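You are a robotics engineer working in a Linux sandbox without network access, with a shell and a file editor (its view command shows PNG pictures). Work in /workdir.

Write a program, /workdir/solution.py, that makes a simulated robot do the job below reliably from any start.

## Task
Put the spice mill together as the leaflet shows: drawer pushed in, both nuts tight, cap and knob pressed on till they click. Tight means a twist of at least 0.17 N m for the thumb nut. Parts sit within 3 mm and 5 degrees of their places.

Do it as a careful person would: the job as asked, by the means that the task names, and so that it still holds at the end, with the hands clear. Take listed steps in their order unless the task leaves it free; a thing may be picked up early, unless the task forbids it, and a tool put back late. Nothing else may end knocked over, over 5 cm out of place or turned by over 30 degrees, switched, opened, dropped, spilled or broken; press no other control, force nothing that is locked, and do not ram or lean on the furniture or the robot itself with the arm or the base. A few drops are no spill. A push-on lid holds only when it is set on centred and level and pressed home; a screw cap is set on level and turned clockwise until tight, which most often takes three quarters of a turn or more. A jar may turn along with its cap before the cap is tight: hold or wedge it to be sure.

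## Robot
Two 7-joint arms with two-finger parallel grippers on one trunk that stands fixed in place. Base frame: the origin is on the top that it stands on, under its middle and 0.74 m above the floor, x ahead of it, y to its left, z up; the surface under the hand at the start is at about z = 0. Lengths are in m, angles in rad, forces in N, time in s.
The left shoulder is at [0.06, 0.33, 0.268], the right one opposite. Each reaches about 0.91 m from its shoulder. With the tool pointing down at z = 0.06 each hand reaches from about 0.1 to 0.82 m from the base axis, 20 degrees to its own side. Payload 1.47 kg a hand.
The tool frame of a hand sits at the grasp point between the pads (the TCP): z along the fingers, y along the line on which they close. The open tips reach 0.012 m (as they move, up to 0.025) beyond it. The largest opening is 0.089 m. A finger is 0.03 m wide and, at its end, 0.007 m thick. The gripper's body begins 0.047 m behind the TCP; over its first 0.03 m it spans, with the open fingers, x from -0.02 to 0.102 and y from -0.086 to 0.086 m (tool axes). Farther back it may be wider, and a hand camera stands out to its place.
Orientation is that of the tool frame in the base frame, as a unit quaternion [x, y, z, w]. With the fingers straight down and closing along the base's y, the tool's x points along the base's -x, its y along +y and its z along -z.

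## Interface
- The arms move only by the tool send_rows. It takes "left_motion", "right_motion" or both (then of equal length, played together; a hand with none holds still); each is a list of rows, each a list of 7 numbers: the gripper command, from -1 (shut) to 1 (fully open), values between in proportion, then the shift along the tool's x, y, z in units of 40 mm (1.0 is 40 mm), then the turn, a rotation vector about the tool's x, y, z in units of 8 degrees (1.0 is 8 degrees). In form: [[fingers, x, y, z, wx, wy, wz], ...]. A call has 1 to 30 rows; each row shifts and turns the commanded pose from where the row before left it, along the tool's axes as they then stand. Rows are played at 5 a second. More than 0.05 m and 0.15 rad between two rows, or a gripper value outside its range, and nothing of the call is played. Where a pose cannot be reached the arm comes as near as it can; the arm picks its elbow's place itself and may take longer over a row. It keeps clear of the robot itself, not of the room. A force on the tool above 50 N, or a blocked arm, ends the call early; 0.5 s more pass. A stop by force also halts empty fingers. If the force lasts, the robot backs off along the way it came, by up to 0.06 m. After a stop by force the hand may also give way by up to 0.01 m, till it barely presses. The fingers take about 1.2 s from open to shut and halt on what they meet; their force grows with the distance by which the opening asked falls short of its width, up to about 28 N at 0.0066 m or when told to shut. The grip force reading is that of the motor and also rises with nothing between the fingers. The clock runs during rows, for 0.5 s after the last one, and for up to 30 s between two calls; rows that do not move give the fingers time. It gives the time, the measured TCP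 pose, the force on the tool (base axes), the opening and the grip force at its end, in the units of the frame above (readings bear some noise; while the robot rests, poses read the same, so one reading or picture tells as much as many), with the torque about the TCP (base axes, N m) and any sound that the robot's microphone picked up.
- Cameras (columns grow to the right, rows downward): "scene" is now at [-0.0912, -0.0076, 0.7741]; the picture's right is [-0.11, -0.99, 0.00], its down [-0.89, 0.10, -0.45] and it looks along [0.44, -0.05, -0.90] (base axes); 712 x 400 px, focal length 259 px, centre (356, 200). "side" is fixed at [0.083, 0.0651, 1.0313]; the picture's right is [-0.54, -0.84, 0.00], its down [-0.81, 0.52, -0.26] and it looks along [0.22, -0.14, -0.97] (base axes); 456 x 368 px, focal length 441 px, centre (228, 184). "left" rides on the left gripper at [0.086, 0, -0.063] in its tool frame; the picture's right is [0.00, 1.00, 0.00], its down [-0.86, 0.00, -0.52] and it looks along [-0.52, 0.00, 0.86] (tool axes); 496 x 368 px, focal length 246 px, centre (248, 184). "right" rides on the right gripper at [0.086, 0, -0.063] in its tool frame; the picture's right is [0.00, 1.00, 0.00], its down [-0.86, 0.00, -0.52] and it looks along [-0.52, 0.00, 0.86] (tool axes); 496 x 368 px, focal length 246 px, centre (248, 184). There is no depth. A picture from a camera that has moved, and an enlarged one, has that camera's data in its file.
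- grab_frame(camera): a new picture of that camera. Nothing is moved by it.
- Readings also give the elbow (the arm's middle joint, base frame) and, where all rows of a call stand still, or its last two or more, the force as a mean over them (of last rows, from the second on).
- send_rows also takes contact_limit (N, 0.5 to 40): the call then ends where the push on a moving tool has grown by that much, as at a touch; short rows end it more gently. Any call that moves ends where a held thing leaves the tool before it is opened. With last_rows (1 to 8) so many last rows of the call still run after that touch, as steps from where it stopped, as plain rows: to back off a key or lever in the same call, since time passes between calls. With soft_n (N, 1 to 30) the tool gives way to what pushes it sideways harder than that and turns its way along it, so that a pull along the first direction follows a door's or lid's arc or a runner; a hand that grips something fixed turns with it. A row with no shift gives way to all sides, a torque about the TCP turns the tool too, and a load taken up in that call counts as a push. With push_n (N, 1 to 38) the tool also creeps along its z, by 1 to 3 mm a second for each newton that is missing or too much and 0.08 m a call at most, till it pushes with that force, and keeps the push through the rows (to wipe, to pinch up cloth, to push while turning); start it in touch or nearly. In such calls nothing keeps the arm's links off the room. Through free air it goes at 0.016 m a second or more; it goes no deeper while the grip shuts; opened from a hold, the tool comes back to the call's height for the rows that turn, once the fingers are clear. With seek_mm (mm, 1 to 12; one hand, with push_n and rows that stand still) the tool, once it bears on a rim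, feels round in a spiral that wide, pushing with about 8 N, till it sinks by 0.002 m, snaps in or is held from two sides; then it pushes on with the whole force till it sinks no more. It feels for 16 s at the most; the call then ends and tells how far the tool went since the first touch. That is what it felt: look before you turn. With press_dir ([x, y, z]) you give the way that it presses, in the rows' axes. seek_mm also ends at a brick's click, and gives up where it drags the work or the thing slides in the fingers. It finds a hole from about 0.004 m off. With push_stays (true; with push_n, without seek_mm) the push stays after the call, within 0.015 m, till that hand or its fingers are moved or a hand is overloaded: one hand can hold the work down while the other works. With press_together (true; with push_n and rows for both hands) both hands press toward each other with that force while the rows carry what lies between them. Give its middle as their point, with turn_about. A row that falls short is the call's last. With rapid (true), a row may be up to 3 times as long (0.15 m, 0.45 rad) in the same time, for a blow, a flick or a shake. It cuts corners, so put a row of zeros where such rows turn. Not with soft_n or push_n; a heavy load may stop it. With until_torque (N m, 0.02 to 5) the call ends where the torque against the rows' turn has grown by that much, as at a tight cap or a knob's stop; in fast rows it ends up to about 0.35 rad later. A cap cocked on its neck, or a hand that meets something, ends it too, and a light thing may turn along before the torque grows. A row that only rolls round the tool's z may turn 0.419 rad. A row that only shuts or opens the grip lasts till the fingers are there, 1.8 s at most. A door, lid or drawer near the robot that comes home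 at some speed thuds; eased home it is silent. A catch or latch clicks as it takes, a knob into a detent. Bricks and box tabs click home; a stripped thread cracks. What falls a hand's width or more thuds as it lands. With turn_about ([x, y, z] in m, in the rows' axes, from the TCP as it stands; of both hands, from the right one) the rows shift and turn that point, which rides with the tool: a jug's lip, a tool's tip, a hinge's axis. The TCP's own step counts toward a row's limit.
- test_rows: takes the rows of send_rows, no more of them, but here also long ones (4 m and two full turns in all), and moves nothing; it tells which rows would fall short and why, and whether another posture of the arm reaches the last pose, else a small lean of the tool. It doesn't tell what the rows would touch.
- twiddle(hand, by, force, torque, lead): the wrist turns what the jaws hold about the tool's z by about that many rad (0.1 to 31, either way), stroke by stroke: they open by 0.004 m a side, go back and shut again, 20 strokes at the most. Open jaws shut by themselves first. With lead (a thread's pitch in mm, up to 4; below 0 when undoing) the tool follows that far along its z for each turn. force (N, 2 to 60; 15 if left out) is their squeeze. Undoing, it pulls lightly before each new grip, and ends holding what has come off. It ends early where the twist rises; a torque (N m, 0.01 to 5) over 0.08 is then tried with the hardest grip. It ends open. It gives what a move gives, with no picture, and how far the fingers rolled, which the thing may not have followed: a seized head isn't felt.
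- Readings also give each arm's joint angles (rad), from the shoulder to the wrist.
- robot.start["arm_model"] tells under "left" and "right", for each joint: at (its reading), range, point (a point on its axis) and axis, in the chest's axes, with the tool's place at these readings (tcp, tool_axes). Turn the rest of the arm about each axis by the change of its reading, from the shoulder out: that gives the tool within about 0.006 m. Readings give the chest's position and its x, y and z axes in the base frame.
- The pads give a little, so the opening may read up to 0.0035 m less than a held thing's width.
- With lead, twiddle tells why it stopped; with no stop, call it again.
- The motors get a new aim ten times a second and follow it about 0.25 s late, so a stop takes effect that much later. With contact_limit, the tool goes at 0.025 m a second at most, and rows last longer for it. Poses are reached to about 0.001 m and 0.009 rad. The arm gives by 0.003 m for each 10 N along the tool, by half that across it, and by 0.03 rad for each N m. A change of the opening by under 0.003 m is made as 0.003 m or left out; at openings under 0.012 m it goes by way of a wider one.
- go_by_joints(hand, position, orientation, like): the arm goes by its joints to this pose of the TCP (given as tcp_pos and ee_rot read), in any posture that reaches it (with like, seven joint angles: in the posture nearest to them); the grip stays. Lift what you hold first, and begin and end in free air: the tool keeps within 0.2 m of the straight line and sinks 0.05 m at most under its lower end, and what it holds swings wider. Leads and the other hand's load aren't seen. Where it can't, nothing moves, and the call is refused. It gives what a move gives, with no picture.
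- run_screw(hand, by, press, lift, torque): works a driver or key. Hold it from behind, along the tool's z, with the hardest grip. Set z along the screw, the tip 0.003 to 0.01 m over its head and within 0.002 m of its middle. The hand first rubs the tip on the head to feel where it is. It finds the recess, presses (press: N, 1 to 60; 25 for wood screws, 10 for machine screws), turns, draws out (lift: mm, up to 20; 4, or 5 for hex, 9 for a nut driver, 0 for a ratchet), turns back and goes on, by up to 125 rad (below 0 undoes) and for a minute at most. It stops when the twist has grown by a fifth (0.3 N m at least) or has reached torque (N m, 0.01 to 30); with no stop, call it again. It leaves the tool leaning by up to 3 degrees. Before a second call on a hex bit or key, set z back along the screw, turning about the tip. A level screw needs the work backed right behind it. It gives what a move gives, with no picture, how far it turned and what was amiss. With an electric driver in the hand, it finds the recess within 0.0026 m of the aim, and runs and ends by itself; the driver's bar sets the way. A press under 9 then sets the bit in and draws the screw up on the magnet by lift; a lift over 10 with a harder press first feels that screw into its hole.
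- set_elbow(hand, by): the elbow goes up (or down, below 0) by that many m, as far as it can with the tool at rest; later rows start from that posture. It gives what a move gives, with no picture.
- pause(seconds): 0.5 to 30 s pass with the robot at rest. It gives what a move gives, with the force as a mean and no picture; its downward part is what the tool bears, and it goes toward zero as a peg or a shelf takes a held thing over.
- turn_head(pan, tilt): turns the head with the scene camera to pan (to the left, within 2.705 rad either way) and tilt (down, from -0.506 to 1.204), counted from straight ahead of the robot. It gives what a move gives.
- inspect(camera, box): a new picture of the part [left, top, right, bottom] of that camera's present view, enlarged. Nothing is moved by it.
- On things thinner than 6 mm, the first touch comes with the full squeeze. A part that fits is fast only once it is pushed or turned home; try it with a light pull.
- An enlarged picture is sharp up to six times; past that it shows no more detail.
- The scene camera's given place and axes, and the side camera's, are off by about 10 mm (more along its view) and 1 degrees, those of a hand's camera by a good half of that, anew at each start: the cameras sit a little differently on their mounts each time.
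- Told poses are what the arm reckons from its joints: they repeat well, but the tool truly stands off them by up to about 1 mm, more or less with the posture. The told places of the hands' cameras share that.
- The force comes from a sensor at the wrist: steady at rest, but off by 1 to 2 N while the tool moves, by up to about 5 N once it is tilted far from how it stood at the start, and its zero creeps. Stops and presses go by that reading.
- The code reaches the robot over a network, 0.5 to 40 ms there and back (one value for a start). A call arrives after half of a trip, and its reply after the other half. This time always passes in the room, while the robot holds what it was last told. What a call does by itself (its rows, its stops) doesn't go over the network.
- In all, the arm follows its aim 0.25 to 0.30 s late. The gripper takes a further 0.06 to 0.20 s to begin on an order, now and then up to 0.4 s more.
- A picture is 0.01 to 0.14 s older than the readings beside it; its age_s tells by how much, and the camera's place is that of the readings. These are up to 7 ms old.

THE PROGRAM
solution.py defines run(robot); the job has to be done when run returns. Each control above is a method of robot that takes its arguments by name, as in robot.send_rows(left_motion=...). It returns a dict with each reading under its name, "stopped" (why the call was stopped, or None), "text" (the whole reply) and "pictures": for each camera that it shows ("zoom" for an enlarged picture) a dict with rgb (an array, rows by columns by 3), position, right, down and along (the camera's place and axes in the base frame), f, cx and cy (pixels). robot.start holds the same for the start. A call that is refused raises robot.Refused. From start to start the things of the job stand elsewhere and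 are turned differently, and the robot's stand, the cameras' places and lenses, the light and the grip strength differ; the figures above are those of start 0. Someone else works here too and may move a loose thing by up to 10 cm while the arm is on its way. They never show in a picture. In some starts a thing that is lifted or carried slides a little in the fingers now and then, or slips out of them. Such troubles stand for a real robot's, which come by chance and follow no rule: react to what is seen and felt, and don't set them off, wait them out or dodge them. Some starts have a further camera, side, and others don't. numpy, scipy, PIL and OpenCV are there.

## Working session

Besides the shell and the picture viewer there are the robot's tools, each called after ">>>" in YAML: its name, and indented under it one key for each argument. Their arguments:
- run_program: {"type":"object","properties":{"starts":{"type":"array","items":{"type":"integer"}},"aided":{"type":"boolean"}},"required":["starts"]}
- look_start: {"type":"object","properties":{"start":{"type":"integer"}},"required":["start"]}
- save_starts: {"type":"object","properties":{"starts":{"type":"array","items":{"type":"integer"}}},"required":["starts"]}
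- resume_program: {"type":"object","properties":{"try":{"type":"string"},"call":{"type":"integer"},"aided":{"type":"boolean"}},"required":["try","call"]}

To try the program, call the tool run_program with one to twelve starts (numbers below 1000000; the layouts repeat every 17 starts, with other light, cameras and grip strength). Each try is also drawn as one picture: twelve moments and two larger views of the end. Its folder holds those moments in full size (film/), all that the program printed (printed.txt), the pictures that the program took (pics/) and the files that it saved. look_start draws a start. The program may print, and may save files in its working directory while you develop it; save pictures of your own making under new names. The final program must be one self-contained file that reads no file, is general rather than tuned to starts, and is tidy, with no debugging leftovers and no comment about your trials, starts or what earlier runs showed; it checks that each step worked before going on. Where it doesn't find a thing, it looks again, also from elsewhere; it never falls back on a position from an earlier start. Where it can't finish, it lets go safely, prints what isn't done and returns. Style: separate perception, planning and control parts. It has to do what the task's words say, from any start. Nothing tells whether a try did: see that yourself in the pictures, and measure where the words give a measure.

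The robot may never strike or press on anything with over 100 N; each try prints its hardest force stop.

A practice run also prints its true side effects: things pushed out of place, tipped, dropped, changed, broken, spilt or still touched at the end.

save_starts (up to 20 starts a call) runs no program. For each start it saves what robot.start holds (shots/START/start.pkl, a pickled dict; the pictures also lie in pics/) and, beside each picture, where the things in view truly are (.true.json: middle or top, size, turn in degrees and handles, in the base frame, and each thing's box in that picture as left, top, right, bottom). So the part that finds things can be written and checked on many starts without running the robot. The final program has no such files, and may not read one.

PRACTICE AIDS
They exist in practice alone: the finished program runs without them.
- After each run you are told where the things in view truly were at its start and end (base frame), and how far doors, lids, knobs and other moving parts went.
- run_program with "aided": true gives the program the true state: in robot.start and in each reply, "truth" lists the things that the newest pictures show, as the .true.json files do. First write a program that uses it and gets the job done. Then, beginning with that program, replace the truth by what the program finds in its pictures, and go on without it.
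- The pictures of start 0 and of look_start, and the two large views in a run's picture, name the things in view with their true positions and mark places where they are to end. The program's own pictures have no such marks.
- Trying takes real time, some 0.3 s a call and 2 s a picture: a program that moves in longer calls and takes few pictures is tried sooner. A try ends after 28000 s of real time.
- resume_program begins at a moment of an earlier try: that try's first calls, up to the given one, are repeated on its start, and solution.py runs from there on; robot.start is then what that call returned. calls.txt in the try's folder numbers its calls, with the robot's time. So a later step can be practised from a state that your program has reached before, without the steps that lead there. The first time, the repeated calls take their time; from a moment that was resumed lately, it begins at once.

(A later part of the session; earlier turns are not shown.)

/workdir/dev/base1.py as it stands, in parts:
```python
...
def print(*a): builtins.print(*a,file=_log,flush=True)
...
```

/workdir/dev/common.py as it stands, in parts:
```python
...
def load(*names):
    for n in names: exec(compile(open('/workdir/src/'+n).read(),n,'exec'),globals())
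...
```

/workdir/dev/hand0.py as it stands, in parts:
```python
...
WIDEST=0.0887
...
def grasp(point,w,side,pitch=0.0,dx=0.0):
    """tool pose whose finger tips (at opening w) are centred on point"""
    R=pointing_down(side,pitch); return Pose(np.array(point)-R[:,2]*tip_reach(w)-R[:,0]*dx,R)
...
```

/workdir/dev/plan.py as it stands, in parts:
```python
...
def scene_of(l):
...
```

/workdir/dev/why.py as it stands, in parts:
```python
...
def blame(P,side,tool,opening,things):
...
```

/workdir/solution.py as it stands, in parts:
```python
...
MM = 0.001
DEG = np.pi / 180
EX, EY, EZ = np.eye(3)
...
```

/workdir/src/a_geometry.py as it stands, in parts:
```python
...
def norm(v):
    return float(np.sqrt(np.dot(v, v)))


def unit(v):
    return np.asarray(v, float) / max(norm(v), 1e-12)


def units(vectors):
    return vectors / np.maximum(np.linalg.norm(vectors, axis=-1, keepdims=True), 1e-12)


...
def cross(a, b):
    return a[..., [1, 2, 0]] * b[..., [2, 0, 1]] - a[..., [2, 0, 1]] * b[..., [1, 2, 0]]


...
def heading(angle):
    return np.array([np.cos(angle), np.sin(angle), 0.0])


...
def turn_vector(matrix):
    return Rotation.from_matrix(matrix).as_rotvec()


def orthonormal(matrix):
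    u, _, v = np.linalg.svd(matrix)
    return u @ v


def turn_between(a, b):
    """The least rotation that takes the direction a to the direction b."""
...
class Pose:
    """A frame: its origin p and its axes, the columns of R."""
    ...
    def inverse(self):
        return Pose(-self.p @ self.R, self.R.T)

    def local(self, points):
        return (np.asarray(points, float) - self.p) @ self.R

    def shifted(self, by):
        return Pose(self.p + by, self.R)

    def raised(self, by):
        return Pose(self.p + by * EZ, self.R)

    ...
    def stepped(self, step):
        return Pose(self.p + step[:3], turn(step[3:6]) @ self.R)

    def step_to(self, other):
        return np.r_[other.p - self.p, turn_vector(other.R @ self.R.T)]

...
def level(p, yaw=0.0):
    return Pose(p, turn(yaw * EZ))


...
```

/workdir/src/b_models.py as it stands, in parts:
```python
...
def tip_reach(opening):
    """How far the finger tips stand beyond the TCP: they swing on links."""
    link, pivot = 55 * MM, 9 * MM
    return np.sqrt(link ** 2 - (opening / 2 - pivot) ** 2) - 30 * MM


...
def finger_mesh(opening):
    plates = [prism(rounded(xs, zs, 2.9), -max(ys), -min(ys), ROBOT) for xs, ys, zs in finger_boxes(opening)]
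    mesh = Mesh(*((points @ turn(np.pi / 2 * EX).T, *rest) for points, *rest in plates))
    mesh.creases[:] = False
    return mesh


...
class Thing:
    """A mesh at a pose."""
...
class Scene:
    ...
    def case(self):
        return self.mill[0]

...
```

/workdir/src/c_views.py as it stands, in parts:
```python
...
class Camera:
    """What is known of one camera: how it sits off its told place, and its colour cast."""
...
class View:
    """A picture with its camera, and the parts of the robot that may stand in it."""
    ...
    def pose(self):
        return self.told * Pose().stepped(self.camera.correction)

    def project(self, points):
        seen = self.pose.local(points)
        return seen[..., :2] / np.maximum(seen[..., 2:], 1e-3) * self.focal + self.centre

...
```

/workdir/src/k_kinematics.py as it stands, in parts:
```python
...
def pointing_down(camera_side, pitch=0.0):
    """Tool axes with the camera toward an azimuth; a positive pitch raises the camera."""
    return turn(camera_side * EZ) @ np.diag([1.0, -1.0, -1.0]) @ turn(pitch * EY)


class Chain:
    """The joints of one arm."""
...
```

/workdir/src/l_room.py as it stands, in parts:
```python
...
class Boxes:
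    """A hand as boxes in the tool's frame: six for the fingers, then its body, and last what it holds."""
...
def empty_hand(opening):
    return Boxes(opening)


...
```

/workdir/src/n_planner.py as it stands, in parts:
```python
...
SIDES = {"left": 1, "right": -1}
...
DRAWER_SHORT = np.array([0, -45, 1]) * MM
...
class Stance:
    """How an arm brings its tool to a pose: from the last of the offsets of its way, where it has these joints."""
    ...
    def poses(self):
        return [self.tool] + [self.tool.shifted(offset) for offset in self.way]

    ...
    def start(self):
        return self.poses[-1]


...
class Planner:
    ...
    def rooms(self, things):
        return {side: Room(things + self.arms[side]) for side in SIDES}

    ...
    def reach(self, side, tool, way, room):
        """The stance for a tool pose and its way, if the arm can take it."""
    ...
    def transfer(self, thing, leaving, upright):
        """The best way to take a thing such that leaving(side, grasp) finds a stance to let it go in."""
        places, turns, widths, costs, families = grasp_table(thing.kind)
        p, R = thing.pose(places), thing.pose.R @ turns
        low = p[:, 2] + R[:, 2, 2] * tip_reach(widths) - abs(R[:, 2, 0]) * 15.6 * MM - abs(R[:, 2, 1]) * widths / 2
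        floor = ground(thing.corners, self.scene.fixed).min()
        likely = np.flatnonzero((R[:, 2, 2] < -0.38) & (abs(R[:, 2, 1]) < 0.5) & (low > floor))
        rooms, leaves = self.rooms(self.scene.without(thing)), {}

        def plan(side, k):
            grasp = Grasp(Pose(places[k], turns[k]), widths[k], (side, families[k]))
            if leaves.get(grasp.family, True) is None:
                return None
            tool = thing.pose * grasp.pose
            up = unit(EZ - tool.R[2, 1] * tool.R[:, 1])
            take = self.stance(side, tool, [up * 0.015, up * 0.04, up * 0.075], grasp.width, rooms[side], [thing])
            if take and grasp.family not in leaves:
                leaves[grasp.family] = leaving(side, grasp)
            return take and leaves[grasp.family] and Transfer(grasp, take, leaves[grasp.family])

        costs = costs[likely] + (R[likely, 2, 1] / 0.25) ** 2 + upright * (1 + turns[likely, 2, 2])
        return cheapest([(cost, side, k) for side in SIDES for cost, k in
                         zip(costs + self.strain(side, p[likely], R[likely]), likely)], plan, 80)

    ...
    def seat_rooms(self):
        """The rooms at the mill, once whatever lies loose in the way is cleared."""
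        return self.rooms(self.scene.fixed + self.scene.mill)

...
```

```bash
cd /workdir/dev; pgrep -af "plan.py"; cat a.txt b.txt | grep -v "mount .* c[012]\.[0-9] [0-4]\.[0-9]s\|clear.* c[01]\.[0-9] [0-4]\.[0-9]s\|ring.*c3.[0-2] [0-9]\." | cut -c1-120
```

```text
== layout 0 case [ 0.379 -0.03 ] -90
   clear thumb nut l w23 take(t0 az176 o39) leave(t0 az-60 o39) c1.1 7.0s
   mount burr ring l w55 take(t30 az-7 o71) leave(t30 az-120 o63) c3.0 11.3s
   mount hopper r w23 take(t0 az114 o31) leave(t0 az-0 o35) c1.0 9.3s
   mount cap r w20 take(t0 az4 o36) leave(t90 az-22 o32) c5.3 1.6s
   total 47
== layout 1 case [0.38 0.02] -90
   mount spindle None 2.7s
   upright spindle 98 None 3.1s
   lying spindle l w34 take(t7 az178 o50) leave(t5 az0 o50) c5.7 7.5s
   mount thumb nut l w23 take(t0 az-170 o39) leave(t0 az-120 o35) c0.9 7.2s
   mount setting wheel None 0.2s
   upright setting wheel 0 None 0.2s
   lying setting wheel None 0.2s
   mount setting wheel l w33 take(t0 az112 o49) leave(t0 az-45 o45) c3.1 1.2s
   total 47
== layout 2 case [ 0.332 -0.042] -91
   mount drawer r w5 take(t14 az71 o21) leave(t0 az-1 o17) c5.1 6.8s
   clear thumb nut r w23 take(t1 az3 o39) leave(t0 az60 o39) c1.1 7.0s
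   mount knob l w30 take(t49 az166 o46) leave(t30 az-61 o42) c2.1 13.7s
   total 54
== layout 3 case [0.38  0.019] -90
   mount drawer None 4.0s
   upright drawer 11 r w80 take(t37 az-20 o89) leave(t25 az0 o89) c3.1 13.1s
   clear hopper r w23 take(t0 az75 o31) leave(t0 az0 o39) c2.0 15.7s
   clear thumb nut r w23 take(t0 az178 o39) leave(t0 az60 o31) c1.0 5.5s
   mount burr ring l w55 take(t34 az-87 o71) leave(t30 az-120 o63) c3.3 9.0s
   mount knob r w30 take(t51 az-164 o46) leave(t30 az45 o42) c3.7 2.0s
   total 66
== layout 4 case [0.376 0.012] -89
   mount spindle r w10 take(t26 az149 o26) leave(t75 az166 o22) c3.5 1.8s
   mount burr ring l w55 take(t30 az-10 o71) leave(t30 az-119 o63) c3.0 10.3s
   mount cap None 2.7s
   upright cap 115 None 4.3s
   lying cap l w20 take(t25 az5 o36) leave(t0 az-90 o36) c1.1 9.7s
   mount cap l w20 take(t0 az-90 o36) leave(t90 az-20 o32) c5.2 2.0s
   total 48
== layout 5 case [0.41  0.047] -107
   clear hopper r w23 take(t0 az114 o31) leave(t0 az0 o39) c1.8 18.6s
   mount spindle l w10 take(t47 az-119 o26) leave(t30 az-32 o22) c3.8 6.1s
   mount burr ring l w55 take(t30 az-8 o71) leave(t30 az28 o67) c3.0 11.5s
   total 55
== layout 6 case [0.385 0.053] -91
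   mount drawer l w5 take(t0 az163 o21) leave(t0 az-1 o17) c2.7 5.1s
   clear hopper r w23 take(t0 az14 o31) leave(t0 az0 o39) c2.2 18.2s
   mpush None 0.0s
   mount burr ring l w55 take(t30 az-3 o71) leave(t30 az-121 o63) c3.0 12.2s
   mount setting wheel l w33 take(t0 az-63 o49) leave(t0 az-46 o45) c1.2 5.0s
   total 59
== layout 7 case [0.373 0.048] 14
   mount burr ring l w55 take(t30 az-16 o71) leave(t30 az-16 o63) c2.9 11.4s
   mount thumb nut None 1.2s
   upright thumb nut 179 None 2.4s
   lying thumb nut r w16 take(t31 az77 o32) leave(t60 az150 o32) c4.2 3.1s
   mount thumb nut None 1.4s
   upright thumb nut 90 None 2.3s
   lying thumb nut l w23 take(t0 az-30 o39) leave(t0 az-90 o31) c0.9 9.0s
   mount thumb nut None 2.6s
   upright thumb nut 90 r w23 take(t30 az90 o31) leave(t55 az150 o39) c3.5 5.0s
   mount thumb nut r w23 take(t5 az0 o39) leave(t0 az149 o35) c1.0 5.3s
   mount knob r w30 take(t48 az-174 o46) leave(t30 az-1 o42) c2.2 16.3s
   total 77
== layout 8 case [0.381 0.013] -91
   clear thumb nut l w23 take(t15 az-169 o39) leave(t15 az-60 o39) c1.4 8.2s
   mount burr ring l w55 take(t30 az-5 o71) leave(t30 az-121 o63) c3.0 12.7s
== layout 9 case [0.38  0.013] 102
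   turn ok 1.5s
   case now [0.38  0.013] -90 right
   mount spindle l w10 take(t28 az43 o18) leave(t75 az45 o22) c3.8 3.6s
   mount burr ring l w55 take(t30 az-7 o71) leave(t30 az-120 o63) c3.0 11.1s
   mount hopper r w23 take(t0 az6 o31) leave(t0 az15 o35) c1.2 9.5s
   total 46
== layout 10 case [0.365 0.064] 88
   turn ok 1.5s
   case now [0.365 0.064] -90 left
   mount drawer l w5 take(t15 az116 o21) leave(t15 az180 o17) c2.9 5.1s
   clear thumb nut l w23 take(t17 az-172 o39) leave(t10 az-90 o39) c1.5 12.5s
   mpush None 0.0s
   mount burr ring l w55 take(t30 az21 o71) leave(t30 az-120 o63) c3.0 11.9s
   total 56
== layout 11 case [0.395 0.071] -89
   clear cap r w20 take(t0 az178 o36) leave(t0 az60 o36) c0.9 8.6s
   mount burr ring l w55 take(t30 az24 o71) leave(t30 az-119 o63) c3.0 10.9s
   mount thumb nut None 1.2s
   upright thumb nut 179 None 1.7s
   lying thumb nut r w16 take(t30 az78 o32) leave(t55 az150 o32) c4.2 3.0s
   mount thumb nut None 2.4s
   upright thumb nut 95 r w23 take(t35 az150 o39) leave(t55 az150 o39) c3.4 6.6s
   total 52
== layout 12 case [0.372 0.044] -89
   clear thumb nut r w23 take(t15 az175 o39) leave(t15 az90 o39) c1.5 6.9s
   mount burr ring l w55 take(t30 az-0 o71) leave(t30 az-119 o63) c3.0 10.6s
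   total 35
== layout 13 case [0.374 0.038] -88
   mount spindle r w10 take(t18 az178 o26) leave(t30 az47 o22) c1.2 12.2s
   mount burr ring l w55 take(t30 az-9 o71) leave(t30 az-118 o63) c3.0 10.0s
   mount cap l w20 take(t15 az-92 o36) leave(t15 az-28 o32) c1.1 5.2s
   total 44
== layout 14 case [0.38 0.02] -90
   clear cap l w20 take(t0 az-175 o36) leave(t0 az-60 o36) c1.0 9.8s
   mount burr ring l w55 take(t30 az-6 o71) leave(t30 az-120 o63) c3.0 12.5s
   total 41
== layout 15 case [ 0.313 -0.075] -11
   mount drawer None 4.0s
   upright drawer 0 l w80 take(t15 az-0 o89) leave(t15 az0 o89) c2.4 15.4s
   mount burr ring r w55 take(t1 az157 o71) leave(t30 az-41 o63) c3.0 15.1s
   mount thumb nut l w23 take(t0 az-123 o39) leave(t0 az-146 o35) c0.9 5.1s
   mount cap r w20 take(t59 az92 o36) leave(t30 az49 o32) c3.4 2.6s
   mount knob l w30 take(t30 az-1 o46) leave(t30 az-71 o42) c1.6 9.7s
   total 66
== layout 16 case [0.38  0.008] -88
   mount burr ring l w55 take(t30 az-8 o71) leave(t30 az-118 o63) c3.0 10.4s
   mount thumb nut l w23 take(t0 az-171 o39) leave(t0 az-118 o35) c1.0 11.5s
   total 42
```

```bash
cd /workdir/dev; sed -i 's/plan, 80)/plan, 40)/' ../src/n_planner.py; cat > t.py <<'E'
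from why import *
for l in (6,10,0):
  sc=scene_of(l); P=Planner(CH,sc); sc.loose=[]; sc.case.pose=level(sc.case.pose.p,-np.pi/2); case=sc.case.pose; rooms=P.seat_rooms()
  tips = case(SEATS[0].place + np.array([0, -30.3 - 15.6, 7]) * MM); back = case.R @ (DRAWER_SHORT * EY - 0.01 * EY)
  for turned in (np.pi / 2, -np.pi / 2):
    tool=Pose(tips + tip_reach(0) * EZ, pointing_down(case.yaw + turned))
    print(l,turned,[blame(P,'left',tool.shifted(o),0,sc.things) for o in(0*EZ,back)],[bool(P.reach(s,tool,[back, back + 0.08 * EZ],rooms[s])) for s in SIDES])
E
python3 t.py
```

```text
6 1.5707963267948966 [[], []] [True, True]
6 -1.5707963267948966 [[], []] [True, True]
10 1.5707963267948966 [[], []] [True, True]
10 -1.5707963267948966 [[], []] [True, True]
0 1.5707963267948966 [[], []] [True, True]
0 -1.5707963267948966 [[], []] [True, True]
```

```bash
cd /workdir/dev; for f in e5 e6 e7 e8 e9; do echo "#### $f"; cat $f.py; done | cut -c1-260; cd ../runs; ls; for r in 019_start0; do wc -l $r/calls.txt; ls $r/pics | wc -l; done
```

```text
#### e5
def probe(H,T,axes=(0,1),by=.003):
    for a in axes:
        for s in(1,-1):
            H.move(T.shifted(np.eye(3)[a]*s*by),'  probe %d %d'%(a,s),contact_limit=1.5); H.move(T)
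def put(H,seat,G,above,tag,limit=4,high=0.33):
    T=seat*G; H.go(Pose([*T.p[:2],high],T.R)); H.go(T.raised(above+.02)); H.ref=T; H.move(T.raised(above),'above '+tag); return T
def run(robot):
    L,R=Hand(robot,'left'),Hand(robot,'right')
    R.ref=CASE*level([-.074,0,.0833],-120*DEG)*grasp([0,0,.0105],.023,0)
    for k in range(3):
        R.read(robot.twiddle(hand='right',by=20,force=15,torque=0.22,lead=1.0)); R.rep('twiddle'); log(R.q,R.r['stopped'])
        truth(robot,'case','nut')
    R.aim=R.pose; R.g=2*R.op/WIDEST-1; R.move(R.aim.raised(.1))
    nut=level([.225,-.223,.012],-90*DEG); G=grasp([0,0,.0105],.023,0)
    pick(R,nut,G,.023,'nut',high=0.25)
    T=put(R,CASE*level([.074,0,.0833],180*DEG),G,.014,'nut',high=.25); R.shot(T.p-[0,0,.03],.04)
    R.move(T.raised(-.003),'down',contact_limit=3); log(R.q)
    for k in range(12):
        R.send([[-1,0,0,0,0,0,2.9]]*12,push_n=3,until_torque=0.25); R.rep('roll'); log(R.q)
        if R.r['stopped']: break
        R.grip(.032); R.send([[R.g,0,0,0,0,0,-2.9]]*12); R.grip(0)
    R.weigh('held'); truth(robot,'case','nut')
#### e6
def probe(H,T,axes=(0,1),by=.003):
    for a in axes:
        for s in(1,-1):
            H.move(T.shifted(np.eye(3)[a]*s*by),'  probe %d %d'%(a,s),contact_limit=1.5); H.move(T)
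def put(H,seat,G,above,tag,limit=4,high=0.33):
    T=seat*G; H.go(Pose([*T.p[:2],high],T.R)); H.go(T.raised(above+.02)); H.ref=T; H.move(T.raised(above),'above '+tag); return T
def run(robot):
    L,R=Hand(robot,'left'),Hand(robot,'right')
    R.grip(.032); R.move(R.aim.raised(.010)); R.grip(0); R.ref=R.pose; R.rep('start')
    def seq(tag,deg,n,rows=1):
        out=[]
        for k in range(n):
            R.send([[-1,0,0,0,0,0,deg/8/rows]]*rows); out.append('%.0f:%.2f'%(-R.ref.step_to(R.pose)[5]/DEG,-R.M[2])+(R.r['text'].split('\n')[-1] if 'sound' in R.r['text'] or 'hear' in R.r['text'] else ''))
        log(tag,' '.join(out))
    seq('undo',-8,8); seq('do',8,5); seq('do',4,16)
    truth(robot,'case','nut')
    R.grip(.032); R.aim=R.pose; R.move(R.aim.raised(.1))
    wheel=level([.468,-.154,.012],-90*DEG); G=grasp([0,0,.001],.033,-90*DEG)
    truth(robot,'wheel','crank')
    pick(R,wheel,G,.033,'wheel',high=0.25)
    T=put(R,CASE*level([0,0,.1295],0*DEG),G,.035,'wheel',high=.25); R.shot(T.p-[0,0,.0],.04)
    R.move(T.raised(.004),'shaft',contact_limit=3); R.move(T.raised(-.003),'down',contact_limit=3); R.grip(.046); R.move(T.raised(.1)); truth(robot,'spindle','wheel')
    crank=level([.44793,-.3272,.012],159.45*DEG); G=grasp([0,0,.002],.022,0*DEG)
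    pick(R,crank,G,.022,'crank',high=0.25)
    T=put(R,CASE*level([0,0,.1375],0*DEG),G,.028,'crank',high=.25); R.shot(T.p-[0,0,.0],.04)
    R.move(T.raised(.004),'shaft',contact_limit=3); R.move(T.raised(-.003),'down',contact_limit=3); R.grip(.036); R.move(T.raised(.1)); truth(robot,'spindle','crank')
#### e7
def run(robot):
    L,R=Hand(robot,'left'),Hand(robot,'right')
    R.go(Pose([0.33,-0.4,0.3],pointing_down(0)))
    c=np.array([.165,.042,.01]); out=[]
    for az in (60,0,-90):
        Rm=pointing_down(az*DEG,-5*DEG); al=Rm@[-0.5165,0,0.8563]; T=Pose(c-al*.25-Rm@[.086,0,-.063],Rm)
        if L.chain.solve(T) is None: continue
        L.go(T.raised(.1)); L.go(T); out.append(L.shot(c,.02)['pictures']['zoom']); L.go(T.raised(.1))
    pickle.dump(out,open('data.pkl','wb'))
#### e8
def probe(H,T,axes=(0,1),by=.003):
    for a in axes:
        for s in(1,-1):
            H.move(T.shifted(np.eye(3)[a]*s*by),'  probe %d %d'%(a,s),contact_limit=1.5); H.move(T)
def put(H,seat,G,above,tag,limit=4,high=0.33):
    T=seat*G; H.go(Pose([*T.p[:2],high],T.R)); H.go(T.raised(above+.02)); H.ref=T; H.move(T.raised(above),'above '+tag); return T
def run(robot):
    L,R=Hand(robot,'left'),Hand(robot,'right')
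    R.go(Pose([0.33,-0.4,0.3],pointing_down(0)))
    ax=heading(184*DEG); cap=Pose(np.array([.165,.0415,.010])-ax*.008,np.array([EZ,np.cross(ax,EZ),ax]).T)
    T=grasp(cap([0,0,.0175])-[0,0,.0085],.02,184*DEG); G=cap.inverse()*T
    pick(L,cap,G,.02,'cap',high=0.22)
    for az in range(-60,-180,-15):
        Rm=pointing_down(az*DEG,65*DEG); P=Pose([.40,.22,.012+.01*np.sin(25*DEG)],Rm@G.R.T); T=P*G; q=L.chain.solve(T); log(az,q,P.tilt/DEG)
        if q is not None and az<=-90: break
    L.go(T.raised(.2)); L.go(T.raised(.07)); L.ref=T; L.move(T.raised(.015)); L.move(T.raised(-.003),'down',contact_limit=2); L.grip(.04,'open'); L.move(T.shifted(-T.R[:,2]*.04+.02*EZ)); L.move(L.aim.raised(.15))
    L.go(Pose([.3,.36,.3],pointing_down(0)))
    r=robot.grab_frame(camera='left'); log([t for t in r['truth'] if 'cap' in t['name']])
    c=[t for t in r['truth'] if 'cap' in t['name']][0]['centre']
    cap=level([c[0],c[1],.012]); G=grasp([0,0,.004],.02,0)
    pick(L,cap,G,.02,'cap',high=0.25)
    T=put(L,CASE*level([0,0,.1495],90*DEG),G,.016,'cap',high=.27); L.shot(T.p-[0,0,.0],.04)
    L.move(T.raised(-.003),'down',contact_limit=3)
    for f in (6,12,18,24):
        L.send([[-1,0,0,0,0,0,0]]*8,push_n=f); L.rep('push %d'%f); L.aim=L.pose
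    L.grip(.036,'open'); L.move(T.raised(.1)); truth(robot,'cap','crank'); L.go(Pose([.3,.36,.3],pointing_down(0)))
    knob=level([.204,-.10047,.012]); G=grasp([0,0,.018],.03,0)
    truth(robot,'knob')
    pick(R,knob,G,.03,'knob',high=0.25)
    T=put(R,CASE*level([.082,0,.1433],0*DEG),G,.026,'knob',high=.27); R.shot(T.p-[0,0,.02],.04)
    R.move(T.raised(-.003),'down',contact_limit=3)
    for f in (6,12,18,24):
        R.send([[-1,0,0,0,0,0,0]]*8,push_n=f); R.rep('push %d'%f); R.aim=R.pose
    truth(robot,'cap','crank','knob','case')
    R.grip(.05,'open'); R.move(T.raised(.1)); truth(robot,'cap','crank','knob','case')
#### e9
def solve2(ch,pose):
    best=None
    wrist = pose.p - 0.2 * pose.R[:, 2]; swing = azimuth(wrist - ch.points[0]) * ch.axes[0, 2]
    for q5,q6 in ((0,1.2),(1.4,1.4),(-1.4,1.4),(0,-.6)):
        for q7 in (-2,0,2):
            q=ch.follow(pose,np.array([swing,0,0,2.2,q5,q6,q7]),swivel=0.0)
            if q is not None:
                c=abs(q[4])+abs(q[2])+.2*abs(q[6])
                if best is None or c<best[0]: best=(c,q)
    return None if best is None else best[1]
def run(robot):
    L,R=Hand(robot,'left'),Hand(robot,'right')
    R.chain.solve=lambda p: solve2(R.chain,p)
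    log([k for k in robot.start if 'left' not in k and 'right' not in k])
    R.grip(.046,'open'); R.move(R.aim.raised(.1)); truth(robot,'cap','crank','knob')
    R.grip(.066)
    for s in (1,-1):
        A=np.array([[0,s,0],[0,0,-s],[-1,0,0]]).T*1.0; T=CASE*Pose([.082+.010,0,.1604],A); log(np.linalg.det(A),R.chain.solve(T),T.R[:,0])
        if T.R[0,0]<0: break
    pre=T.shifted(-T.R[:,2]*.06); R.go(Pose([.36,-.25,.3],pointing_down(0))); R.go(pre.raised(.12)); R.go(pre); R.ref=T; R.rep('pre')
    R.move(T,'in',contact_limit=3)
    for w in (.054,.046,.043,.040,0): R.grip(w,'grip %s'%w)
    log([k for k in R.r if 'left' not in k and 'right' not in k])
    truth(robot,'cap','crank','knob')
    R.grip(.066,'open'); R.move(pre); R.move(pre.raised(.15)); truth(robot,'cap','crank','knob','case')
002_start0
003_start0
004_start0
005_start0
006_start7
006_start9
007_start0
007_start17
008_start0
009_start0
010_start0
011_start0
012_start0
013_start0
014_start0
015_start0
016_start0
017_start0
018_start0
019_start0
020_start0
021_start0
022_start10
022_start27
023_start34
023_start35
023_start36
023_start37
023_start38
023_start39
023_start40
023_start41
023_start42
024_start43
024_start44
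024_start45
024_start46
024_start47
024_start48
024_start49
024_start50
401 019_start0/calls.txt
14
```

```bash
cd /workdir/runs; for r in 013 014 015 016 017 018 019 020; do echo "## $r"; cut -c1-200 ${r}_start0/log.txt 2>/dev/null | grep -v "TRUE\|probe\|empty\|lifted" | head -30; done | head -150 | cut -c1-190 | grep -i "##\|nut\|roll\|undo\|do \|heard\|push\|grip\|down\|shaft\| in " | head -70
```

```text
## 013
l down e [ 0.4  0.2 -0.1] [0.  0.  0.2] F [ 0.4 -0.2  0.5] M [-0.01  0.    0.  ] op 6.7 28.2 t 109.6 stopped in row 1 (left hand): the force on the tool changed  
l down e [ 0.2 -0.2  0.1] [-0.1  0.1 -0.1] F [ 0.5 -0.2  0.2] M [-0.05  0.1   0.04] op 54.5 25.2 t 145.5 stopped in row 1 (left hand): the force on the tool changed  
l shaft e [ 0.   0.4 29.7] [0.1 0.1 0.2] F [ 0.3  0.  -2.3] M [0.02 0.04 0.01] op 22.0 27.8 t 170.9  
l shaft e [ 0.   0.5 17.8] [0.1 0.1 0.2] F [ 0.3 -0.1 -2.4] M [0.02 0.05 0.  ] op 22.0 28.0 t 172.0  
l down e [ 0.2  0.  -0.4] [0.1 0.1 0.1] F [ 0.1  0.2 -1.9] M [ 0.04  0.02 -0.02] op 22.0 28.5 t 180.6 stopped in row 1 (left hand): the force on the tool changed  
## 014
r at nut e [-0.7 -0.4 -0. ] [-0.   0.3  0.2] F [ 0.1 -0.1  0. ] M [0.01 0.02 0.01] op 40.5 0.0 t 194.9  
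r above nut e [ 0.   0.1 14.5] [-0.   0.3  0.2] F [ 0.   0.  -0.3] M [ 0.01 -0.01  0.02] op 0.0 19.5 t 205.9  
r down e [ 0.   0.  -3.1] [-0.1  0.2  0.2] F [ 0.1 -0.1 -0.3] M [0.02 0.01 0.02] op 0.0 19.4 t 207.2  
r twiddle e [ 0.   0.1 -2.8] [-0.   0.3  0.2] F [ 0.   0.  -0.2] M [ 0.   -0.01  0.02] op 0.0 18.6 t 209.4 the jaws are shut, and hold nothing fingers rolled: 0.0|strokes: 0
right_grip_force: 18.6
fingers rolled: 0.0
r twiddle e [ 0.   0.1 -2.8] [-0.   0.3  0.2] F [ 0.1 -0.1 -0.2] M [0.01 0.01 0.02] op 0.0 18.7 t 211.5 the jaws are shut, and hold nothing fingers rolled: 0.0|strokes: 0
r twiddle e [ 0.   0.1 -2.8] [-0.   0.3  0.2] F [ 0.  -0.2 -0.1] M [0.02 0.01 0.01] op 0.0 20.1 t 213.6 the jaws are shut, and hold nothing fingers rolled: 0.0|strokes: 0
r twiddle e [ 0.   0.1 -2.8] [-0.   0.3  0.2] F [ 0.  -0.2 -0.1] M [0.03 0.01 0.02] op 0.0 19.8 t 215.8 the jaws are shut, and hold nothing fingers rolled: 0.0|strokes: 0
r at nut e [-0.5 -0.1  0.2] [-0.1  0.   0. ] F [-0.2 -0.2 -0.1] M [ 0.03 -0.02  0.02] op 38.7 0.1 t 226.3  
r above nut e [-0.5  0.2 13.8] [-0.1  0.  -0.1] F [-0.3 -0.4 -1. ] M [ 0.05 -0.04  0.01] op 23.5 28.0 t 237.5  
r down e [ 0.  -0.1  7.1] [ 0.   0.  -0.1] F [-0.5 -0.3  0.5] M [ 0.   -0.04  0.01] op 23.5 27.7 t 238.7 stopped in row 1 (right hand): the force on the tool changed 
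## 015
r twiddle e [-0.2 -0.4  3.8] [ 0.   0.7 99.3] F [-0.5 -0.3 -0.4] M [ 0.05 -0.07  0.01] op 35.5 0.1 t 303.2  fingers rolled: 17.104|strokes: 6
r twiddle e [ 0.  -0.7  1.5] [  1.    0.6 109.2] F [-0.4 -0.1 -0.4] M [ 0.02 -0.05  0.01] op 35.5 0.0 t 364.0  fingers rolled: 15.533|strokes: 6
r twiddle e [0.6 0.2 1.3] [  -1.    -0.2 -150. ] F [-0.5  0.  -0.1] M [ 0.   -0.07  0.01] op 35.5 0.1 t 388.5 the twist at the wrist rose to the torque asked for fingers rolled: 1.885|stroke
r at nut e [-0.4  0.4 -0. ] [-0.1 -0.1 -0.2] F [-0.5 -0.1  0. ] M [ 0.02 -0.08  0.02] op 39.5 0.0 t 398.9  
r above nut e [-0.1  0.  14.4] [-0.2  0.  -0.3] F [-0.3 -0.4 -0.7] M [ 0.05 -0.05  0.  ] op 24.0 27.9 t 411.9  
r down e [ 0.1 -0.6  6.6] [-0.2  0.1 -0.3] F [-0.6 -0.2  0.4] M [-0.02 -0.02  0.  ] op 24.0 28.0 t 413.2 stopped in row 1 (right hand): the force on the tool changed 
r roll e [0.4 0.4 5.8] [ -0.1  -0.3 127. ] F [-0.5  2.7  1.7] M [ 0.02 -0.01  0.02] op 24.0 27.8 t 416.3  
r roll e [0.1 0.7 4.3] [ -0.2   0.  127. ] F [-0.7 -0.9  2.6] M [0.03 0.   0.04] op 23.5 28.2 t 426.0  
r roll e [0.2 0.4 2.5] [  0.2   0.2 126.8] F [-1.3 -0.9  2.6] M [ 0.04 -0.03  0.03] op 24.0 28.6 t 435.6  
r roll e [-0.2  0.2  0.7] [  0.1   0.1 126.8] F [-1.3 -1.   3.1] M [ 0.02 -0.05  0.04] op 23.5 28.5 t 445.3  
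r roll e [ 0.1  0.3 -0.7] [  0.3   0.1 126.8] F [-1.1 -0.8  3. ] M [-0.01 -0.03  0.04] op 24.0 27.9 t 454.8  
r roll e [-0.2 -0.1 -2.5] [  0.2  -0.  126.6] F [-1.6 -1.3  2.9] M [ 0.02 -0.01  0.01] op 23.5 28.0 t 464.3  
r roll e [ 0.4  0.5 -4.5] [ -0.1  -0.1 126.7] F [-1.   0.2  3.3] M [ 0.05 -0.03  0.04] op 23.5 27.7 t 474.0  
r roll e [ 0.1  0.1 -6.4] [ -0.   -0.2 127.2] F [0. 0. 2.] M [ 0.05 -0.05  0.12] op 23.5 27.9 t 483.9  
r roll e [  0.4   0.2 -10. ] [  -0.2    0.  -102.6] F [-1.2  0.6  0.9] M [ 0.01 -0.03 -0.15] op 23.5 27.6 t 494.2 stopped in row 7 (right hand): the torque grew by the amount 
## 016
undo -8:0.21 -16:0.14 -24:0.03 -32:-0.01 -40:-0.01 -48:-0.01 -56:-0.01 -64:-0.00
do -56:-0.01 -48:-0.03 -40:-0.04 -32:-0.01 -24:-0.07
do -20:-0.10 -16:-0.15 -12:-0.15 -8:-0.19 -5:-0.21 -0:-0.31 4:-0.24 8:-0.21 12:-0.19 15:-0.25 20:-0.26 24:-0.26 28:-0.12 32:-0.20 35:-0.24 40:-0.27
r shaft e [-0.2 -0.3  3.9] [ 0.  -0.1 -0. ] F [-0.1 -0.2 -0.4] M [0.02 0.   0.01] op 33.3 27.0 t 550.1  
r down e [ 0.6  0.3 -0.3] [ 0.  -0.1 -0. ] F [-0.4 -0.3  0.3] M [ 0.03 -0.03  0.02] op 33.3 26.2 t 551.3 stopped in row 1 (right hand): the force on the tool changed 
r shaft e [0.1 0.  3.6] [0.  0.  0.2] F [-0.4 -0.5 -0.9] M [ 0.09 -0.05  0.02] op 22.0 27.8 t 579.0  
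r down e [ 0.2 -0.1 -0.1] [ 0.1 -0.1  0.2] F [-0.5 -0.7  0.5] M [0.06 0.   0.02] op 22.0 27.9 t 580.1 stopped in row 1 (right hand): the force on the tool changed 
## 017
## 018
## 019
l down e [ 0.3  0.1 -0.7] [ 0.  -0.2  0.2] F [-1.  -1.7  1.9] M [ 0.29 -0.07  0.12] op 19.5 27.5 t 607.4 stopped in row 1 (left hand): the force on the tool changed  
l down e [ 0.3 -0.1  2.3] [0.1 0.  0. ] F [0.2 0.1 1.2] M [ 0.02 -0.04 -0.01] op 19.5 27.8 t 634.6 stopped in row 1 (left hand): the force on the tool changed  
l push 6 e [ 0.8 -0.8  2.1] [ 0.  -0.2  0. ] F [0.2 1.4 6.6] M [ 0.02  0.03 -0.01] op 19.5 28.4 t 636.8  
l push 12 e [ 1.4 -0.8  0.9] [-0.1 -0.3  0. ] F [-0.7  2.2 11.3] M [ 0.11  0.05 -0.02] op 19.5 27.5 t 639.0  heard: snap
l push 18 e [ 1.9 -0.9  0.4] [-0.2 -0.3  0. ] F [-2.5  4.2 17.4] M [ 0.12  0.02 -0.04] op 19.5 27.8 t 641.2  
l push 24 e [ 2.9 -0.8 -5.6] [-0.3 -0.5  0.1] F [-3.5  7.  23.7] M [-0.01  0.14 -0.01] op 20.0 27.7 t 643.4  
r down e [ 0.  -0.2 -1.4] [-0.   0.2  0.2] F [-0.2 -0.6  0.7] M [0.02 0.   0.02] op 29.5 27.7 t 668.8 stopped in row 1 (right hand): the force on the tool changed 
r push 6 e [ 0.7 -0.7 -2.7] [ 0.1  0.1 -0. ] F [-0.2 -4.2  5.6] M [0.01 0.02 0.02] op 29.5 27.9 t 671.0  
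r push 12 e [  1.   -2.9 -14.3] [-0.1 -0.1 -0.1] F [-0.6 -7.5  8.1] M [-0.06 -0.03  0.  ] op 29.5 28.2 t 673.2  heard: pop
r push 18 e [  2.6  -0.8 -25.3] [ 0.1 -0.4 -0.1] F [ 0.4 -5.4 11.6] M [-0.09 -0.02 -0.02] op 29.3 28.4 t 675.4  heard: snap
r push 24 e [  3.3   2.6 -44.4] [ 0.2 -0.6  0.2] F [-0.2  0.5 12.3] M [-0.14 -0.04 -0.04] op 29.5 26.9 t 677.6  
## 020
r in e [ 0.   0.  -0.3] [-0.2 -0.1 -0.1] F [-0.5 -0.7 -0.4] M [ 0.07  0.01 -0.06] op 66.0 0.1 t 682.8  
r grip 0.054 e [ 0.1 -0.1 -0.3] [-0.2 -0.1 -0.1] F [-0.6 -0.6 -0.4] M [ 0.06  0.01 -0.08] op 54.0 0.1 t 684.0  
r grip 0.048 e [ 0.1 -0.1 -0.5] [-0.2 -0.1 -0.1] F [-0.6 -0.8 -0.6] M [ 0.03  0.01 -0.08] op 48.0 0.3 t 685.0  
r grip 0.044 e [0.1 0.  0.4] [-0.2 -0.1 -0.1] F [-0.5 -1.  -0.7] M [ 0.08  0.01 -0.06] op 47.5 7.3 t 686.6  
r grip 0 e [ 0.1 -0.2  0.1] [-0.2 -0.1 -0.1] F [-0.4 -0.8 -0.5] M [ 0.05  0.   -0.04] op 46.5 27.6 t 693.2  
```

```bash
cd /workdir; python3 - <<'E'
import pickle,numpy as np
from scipy.spatial.transform import Rotation as R
for l in (0,5,9):
    st=pickle.load(open(f'shots/{l}/start.pkl','rb'))
    for s in ('left','scene'):
        p=st['pictures'][s]; print(l,s,p['rgb'].shape,p['f'],p['cx'],p['cy'])
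    p=st['pictures']['left']; Q=R.from_quat(st['left_ee_rot']).as_matrix(); print((np.array(p['position'])-st['left_tcp_pos'])@Q,np.array(p['along'])@Q,st['chest position'],st['chest axes'],list(st['pictures']))
E
tail -30 runs/019_start0/calls.txt | awk '{print $4}' | sort | uniq -c; ls runs/019_start0/pics | head
```

```text
0 left (368, 496, 3) 245.9 248.0 184.0
0 scene (400, 712, 3) 259.4 356.0 200.0
[ 0.08612543  0.         -0.06262787] [-5.18311565e-01 -7.00000000e-04  8.55265088e-01] [0.0, 0.0003, 0.2681] [[1.0, 0.0, 0.0], [0.0, 1.0, 0.0], [0.0, 0.0, 1.0]] ['scene', 'right', 'left', 'side']
5 left (368, 496, 3) 245.9 248.0 184.0
5 scene (400, 712, 3) 328.5 356.0 200.0
[ 0.08619923  0.0004724  -0.0626    ] [-0.51599697 -0.002032    0.8566    ] [-0.0002, -0.0001, 0.2681] [[1.0, 0.0004, 0.0], [-0.0004, 1.0, 0.0], [0.0, 0.0, 1.0]] ['scene', 'right', 'left', 'side']
9 left (368, 496, 3) 245.9 248.0 184.0
9 scene (400, 712, 3) 330.4 356.0 200.0
[ 8.61000000e-02 -4.95986016e-05 -6.26006992e-02] [-5.17400000e-01 -7.22807909e-04  8.55703954e-01] [0.0001, 0.0, 0.2679] [[1.0, 0.0, 0.0], [0.0, 1.0, 0.0], [0.0, 0.0, 1.0]] ['scene', 'right', 'left', 'side']
      5 go_by_joints
      4 grab_frame
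      1 inspect
      2 pause
     18 send_rows
404_left.json
404_left.png
419_zoom.json
419_zoom.png
427_scene.json
427_scene.png
429_scene.json
429_scene.png
444_zoom.json
444_zoom.png
```

```bash
cd /workdir; grep -il "side effect\|out of place" runs/022*/* 2>/dev/null | head; tail -5 runs/022_start10/printed.txt | cut -c1-300; cat dev/e10.py | cut -c1-250
cat > src/o_control.py <<'E'
# ======================================================================================
# Control: the robot's hands and head
# ======================================================================================
class Setback(Exception):
    """Something went wrong that a new try may mend."""


def plain(values):
    return [float(value) for value in values]


class Hand:
    """One arm. Its aim is the commanded pose of the tool; its load is a thing in the tool's frame."""

    def __init__(self, rig, side, chain, start):
        self.rig, self.side, self.chain, self.camera = rig, side, chain, Camera(0.005, 0.01)
        self.read(start)
        self.aim, self.asked, self.load, self.width, self.stance = self.pose, WIDEST, None, 0.0, None
        self.lens = View.of(self.camera, [[start["pictures"][side]]], [])
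        self.mount = self.pose.inverse() * self.lens.told

    def read(self, reply):
        if self.side + "_tcp_pos" in reply:
            position, quaternion, self.force, self.torque, self.joints, opening = (
                np.array(reply[f"{self.side}_{name}"], float)
                for name in ("tcp_pos", "ee_rot", "force", "moment", "joint angles", "opening"))
            self.pose, self.opening = Pose(position, Rotation.from_quat(quaternion).as_matrix()), float(opening)

    @property
    def held(self):
        return Thing.of(self.load.kind, self.pose * self.load.pose)

    def holds(self, width):
        """Whether the shut fingers stand as they would on something of this width."""
        return max(width - 5 * MM, 0.6 * MM) < self.opening < width + 3.5 * MM

    def finish(self, reply, goal):
        """Take note of how a move ended; returns why it was stopped, if it was."""
        self.aim = self.pose if reply["stopped"] else goal
        if self.load and self.opening < max(0.6 * self.width - 3 * MM, 0.6 * MM):
            lost, self.load = self.load, None
            raise Setback(f"the {lost.kind.name} slipped out of the fingers")
        return reply["stopped"]

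    def play(self, poses, **options):
        """Send the tool through the poses, one row each."""
        for first in range(0, len(poses), 30):
            some = poses[first:first + 30]
            rows = [plain([2 * self.asked / WIDEST - 1, *a.local(b.p) / 0.04, *turn_vector(a.R.T @ b.R) / (8 * DEG)])
                    for a, b in zip([self.aim, *some], some)]
            if stopped := self.finish(self.rig.call("send_rows", **{self.side + "_motion": rows}, **options), some[-1]):
                return stopped
        return None

    def line(self, goal, step):
        way = self.aim.step_to(goal)
        count = int(max(norm(way[:3]) / step, norm(way[3:]) / 0.12)) + 1
        return [self.aim.stepped(way * (k + 1) / count) for k in range(count)]

    def goal_for(self, target):
        """The aim that brings the tool to the target, given how it stands off its aim now."""
        return target.stepped(self.pose.step_to(self.aim))

    def follow(self, poses):
        if stopped := self.play(poses):
            raise Setback(stopped)

    def move(self, target, step=25 * MM):
        self.follow(self.line(self.goal_for(target), step))

    def nudge(self, by, step=25 * MM):
        self.follow(self.line(self.aim.shifted(by), step))

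    def feel(self, target, limit=3.0, step=2 * MM):
        """Go toward the target till something is touched; tells whether it was."""
        return bool(self.play(self.line(self.goal_for(target), step), contact_limit=limit))

    def roll(self, angle, step=0.4, **options):
        """Turn the tool about its own axis."""
        count = int(abs(angle) / step) + 1
        return self.play([self.aim * level((0, 0, 0), angle * (k + 1) / count) for k in range(count)], **options)

    def swing(self, target, joints):
        reply = self.rig.call("go_by_joints", hand=self.side, position=plain(target.p),
                              orientation=plain(Rotation.from_matrix(target.R).as_quat()), like=plain(joints))
        if stopped := self.finish(reply, target):
            raise Setback(stopped)

    def set_opening(self, opening):
        if opening != self.asked:
            self.asked, self.load = min(opening, WIDEST), None
            self.play([self.aim] * (3 if opening == 0 else 1))

    def look(self, points, margin):
        """An enlarged view of what lies about the points."""
        self.rig.call("pause", seconds=0.5)
        self.lens.told = self.pose * self.mount
        pixels = self.lens.project((np.reshape(points, (-1, 1, 3)) + CUBE * margin * 0.7).reshape(-1, 3))
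        size = np.array(self.lens.rgb.shape[1::-1])
        low, high = np.clip(pixels.min(0), 0, size), np.clip(pixels.max(0), 0, size)
        extent = size * np.clip(((high - low) / size).max(), 1 / 6, 1)
        corner = np.clip((low + high - extent) / 2, 0, size - extent)
        return self.rig.view(self.side, corner, extent)


class Rig:
    """The robot as a whole, and the sounds that it has heard."""

    def __init__(self, robot):
        start = robot.start
        chest = Pose(start["chest position"], orthonormal(np.array(start["chest axes"]).T))
        self.robot, self.sounds, self.head = robot, "", Camera(0.01, 0.017)
        self.hands = {side: Hand(self, side, Chain(start["arm_model"][side], chest), start) for side in SIDES}
        self.sizes = {name: np.array(picture["rgb"].shape[1::-1]) for name, picture in start["pictures"].items()}

    def call(self, control, **arguments):
        try:
            reply = getattr(self.robot, control)(**arguments)
        except self.robot.Refused as refusal:
            raise Setback(str(refusal)) from None
        for hand in self.hands.values():
            hand.read(reply)
        self.sounds += str(reply.get("heard") or "")
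        return reply

    def view(self, name, corner, extent, columns=1, rows=1):
        """What a camera sees, from enlarged pictures of the given extent that are laid side by side."""
        corner, extent = np.rint(corner).astype(int), np.floor(extent).astype(int)
        tiles = [[self.call("inspect", camera=name, box=np.r_[corner + extent * [c, r], corner + extent * [c + 1, r + 1]]
                            .clip(0, np.tile(self.sizes[name], 2)).tolist())["pictures"]["zoom"]
                  for c in range(columns)] for r in range(rows)]
        body = []
        for side, hand in self.hands.items():
            body += [Thing(finger_mesh(hand.opening), hand.pose), *hand.chain.body(hand.joints)[:5]]
            if side != name:
                body += [empty_hand(hand.opening).body(hand.pose), *hand.chain.body(hand.joints)[5:]]
        return View.of(self.hands[name].camera if name in self.hands else self.head, tiles, body)

    def head_view(self, tilt):
        self.call("turn_head", pan=0.0, tilt=tilt)
        size = self.sizes["scene"]
        return self.view("scene", size * [1 / 8, 1 / 4], size / 4, 3, 2)

    def wide_view(self, side):
        self.call("pause", seconds=0.5)
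        return self.view(side, (0, 0), self.sizes[side] / 2, 2, 2)
E
cat > src/p_mover.py <<'E'
# ======================================================================================
# Control: going to stances, taking parts up, and working them in
# ======================================================================================
PECKS = [heading(angle)[:2] * radius * MM for radius, count in ((0, 1), (0.7, 5), (1.4, 7), (2.2, 9))
         for angle in radius + np.arange(count) * 2 * np.pi / count]
GIVE = 0.2 * MM  # how far the tool yields to each newton from the side


class Mover:
    """Moves one arm at a time; the other waits at its side."""

    def __init__(self, rig, planner):
        self.rig, self.planner, self.scene = rig, planner, planner.scene

    def go(self, hand, stance):
        if stance.opening is not None and not hand.load:
            hand.set_opening(min(hand.asked, max(stance.opening, 15 * MM)))
        route = self.planner.route(hand.side, hand.joints, Boxes(hand.opening, hand.load), stance)
        if route is None:
            return False
        up, down, joints = route
        if up:
            hand.nudge(up * EZ)
        hand.swing(stance.start.raised(down), joints)
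        if down:
            hand.nudge(-down * EZ, 15 * MM)
        hand.stance = stance
        if stance.opening is not None and not hand.load:
            hand.set_opening(stance.opening)
        return True

    def park(self, hand):
        rest = self.planner.rests[hand.side]
        if norm(hand.pose.step_to(rest.tool)) > 0.03 and not self.go(hand, rest):
            hand.nudge(0.05 * EZ)
            raise Setback("there is no free way to the side")

    def travel(self, stance):
        """Bring a hand to where the way of a stance begins, and return that hand."""
        if not stance:
            raise Setback("there is no room for the hand")
        hand, self.planner.busy = self.rig.hands[stance.side], stance.side
        for other in self.rig.hands.values():
            if other is not hand:
                self.park(other)
        try:
            if not self.go(hand, stance):
                self.park(hand)
                if not self.go(hand, stance):
                    raise Setback("there is no free way for the arm")
        except Setback:
            self.planner.bar(stance)
            raise
        return hand

    def withdraw(self, hand):
        """Go back along the way of the hand's stance; without a load, let go of whatever is gripped."""
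        stance = hand.stance
        if stance and stance.way:
            if not hand.load:
                hand.set_opening(stance.opening)
            corner, start = stance.poses[-2:]
            for goal, leg in ((corner, unit(stance.way[-2])), (start, unit(start.p - corner.p))):
                if (left := (goal.p - hand.pose.p) @ leg) > 2 * MM:
                    hand.nudge(left * leg, 12 * MM)

    def close_in(self, hand, tool):
        """Feel the way from the start of the hand's stance to a tool pose."""
        corner = tool.shifted(hand.stance.way[-2])
        if not (norm(np.cross(*units(np.array(hand.stance.way[-2:])))) > 0.1 and hand.feel(corner, 5, 5 * MM)):
            hand.move(tool.shifted(unit(corner.p - tool.p) * norm(hand.pose.p - tool.p)))
            for _ in range(2):
                if not hand.feel(tool, 4, 3.5 * MM) or norm(hand.pose.p - tool.p) < 2 * MM:
                    return
        self.planner.bar(hand.stance)
        raise Setback("the hand met something on its way")

    def grip(self, hand, width):
        hand.set_opening(0)
        if not hand.holds(width):
            raise Setback("the fingers did not shut on the part")

    def pick(self, hand, thing, grasp):
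        self.close_in(hand, thing.pose * grasp.pose)
        self.grip(hand, grasp.width)
        self.scene.loose.remove(thing)
        hand.load, hand.width, hand.source = Thing.of(thing.kind, grasp.pose.inverse()), grasp.width, hand.stance
        self.withdraw(hand)

    def release(self, hand, among):
        """Let go of the load, which then counts among the given things, and go straight up from it."""
        thing, stance = hand.held, hand.stance
        among.append(thing)
        hand.set_opening(stance.opening)
        if unit(stance.way[0]) @ EZ < 0.5:
            hand.stance = Stance(hand.side, hand.pose, [0.04 * EZ, 0.08 * EZ], hand.joints, stance.opening)
        self.withdraw(hand)
        return thing

    def put_down(self, stance):
        hand = self.travel(stance)
        hand.feel(stance.tool.shifted(stance.way[0]), 4, 5 * MM) or hand.feel(stance.tool, 3, 3 * MM)
        return self.release(hand, self.scene.loose)

    def work_in(self, hand, tool, out, limit=3.0, slack=1.2 * MM, overrun=1.5 * MM):
        """Feel the load home to a tool pose against the direction out: yield to its guides, peck round on an edge."""
        across = turn_between(EZ, out)[:, :2]
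        calm, best, offset = hand.force, np.inf, np.zeros(2)
        for _ in range(40):
            hand.feel(tool.shifted(across @ offset - overrun * out), limit)
            left, aside = (hand.pose.p - tool.p) @ out, (hand.force - calm) @ across
            if left < slack:
                return
            if left < best - MM:
                best, centre, pecks, yields = left, offset, iter(PECKS), 0
            if norm(aside) > 1.2 and yields < 4:
                offset = centre = (hand.pose.p - tool.p) @ across + GIVE * aside
                yields += 1
            elif (peck := next(pecks, None)) is not None:
                offset = centre + peck
            else:
                break
            hand.nudge(1.5 * MM * out)
            hand.feel(tool.shifted(across @ offset + (left + 1.5 * MM) * out), limit)
        raise Setback(f"the {hand.load.kind.name} does not go into its place")

    def come_clear(self):
        """After a setback: back out, and put what is held where it was taken from."""
        for hand in self.rig.hands.values():
            self.withdraw(hand)
            if hand.load:
                self.planner.barred = [entry for entry in self.planner.barred if entry[1] is not hand.source.tool]
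                self.put_down(hand.source)
E
```

```text
def run(robot):
    L,R=Hand(robot,'left'),Hand(robot,'right')
    inner=abs(robot.start['pictures']['scene']['f']-pickle.load(open('/workdir/shots/10/start.pkl','rb'))['pictures']['scene']['f'])>.01
    L.go(Pose([0.33,0.45,0.35],pointing_down(0))); C=level([.365,.063,.012],88*DEG); log('inner',inner)
    if inner: G=grasp([0,0,.068],.014,0); w=0.004
    else: G=grasp([0,.037,.067],.044,0); w=.052
    T=C*G; R.go(T.raised(.15)); R.grip(w); R.go(T.raised(.04)); R.ref=T; R.weigh('empty'); R.move(T,'in',contact_limit=3)
    R.grip(WIDEST if inner else 0,'grip'); truth(robot,'case')
    for z in(.002,.005,.012): R.move(T.raised(z),'lift',still=2)
    truth(robot,'case')
    for a in(-45,-90,-135,-178):
        R.ref=(C.turned(a*DEG*EZ)*G).raised(.012); R.move(R.ref,'turn',astep=.08)
    truth(robot,'case')
    R.move(R.ref.raised(-.016),'down',contact_limit=12); R.grip(w,'open'); R.move(R.aim.raised(.15)); truth(robot,'case')
```

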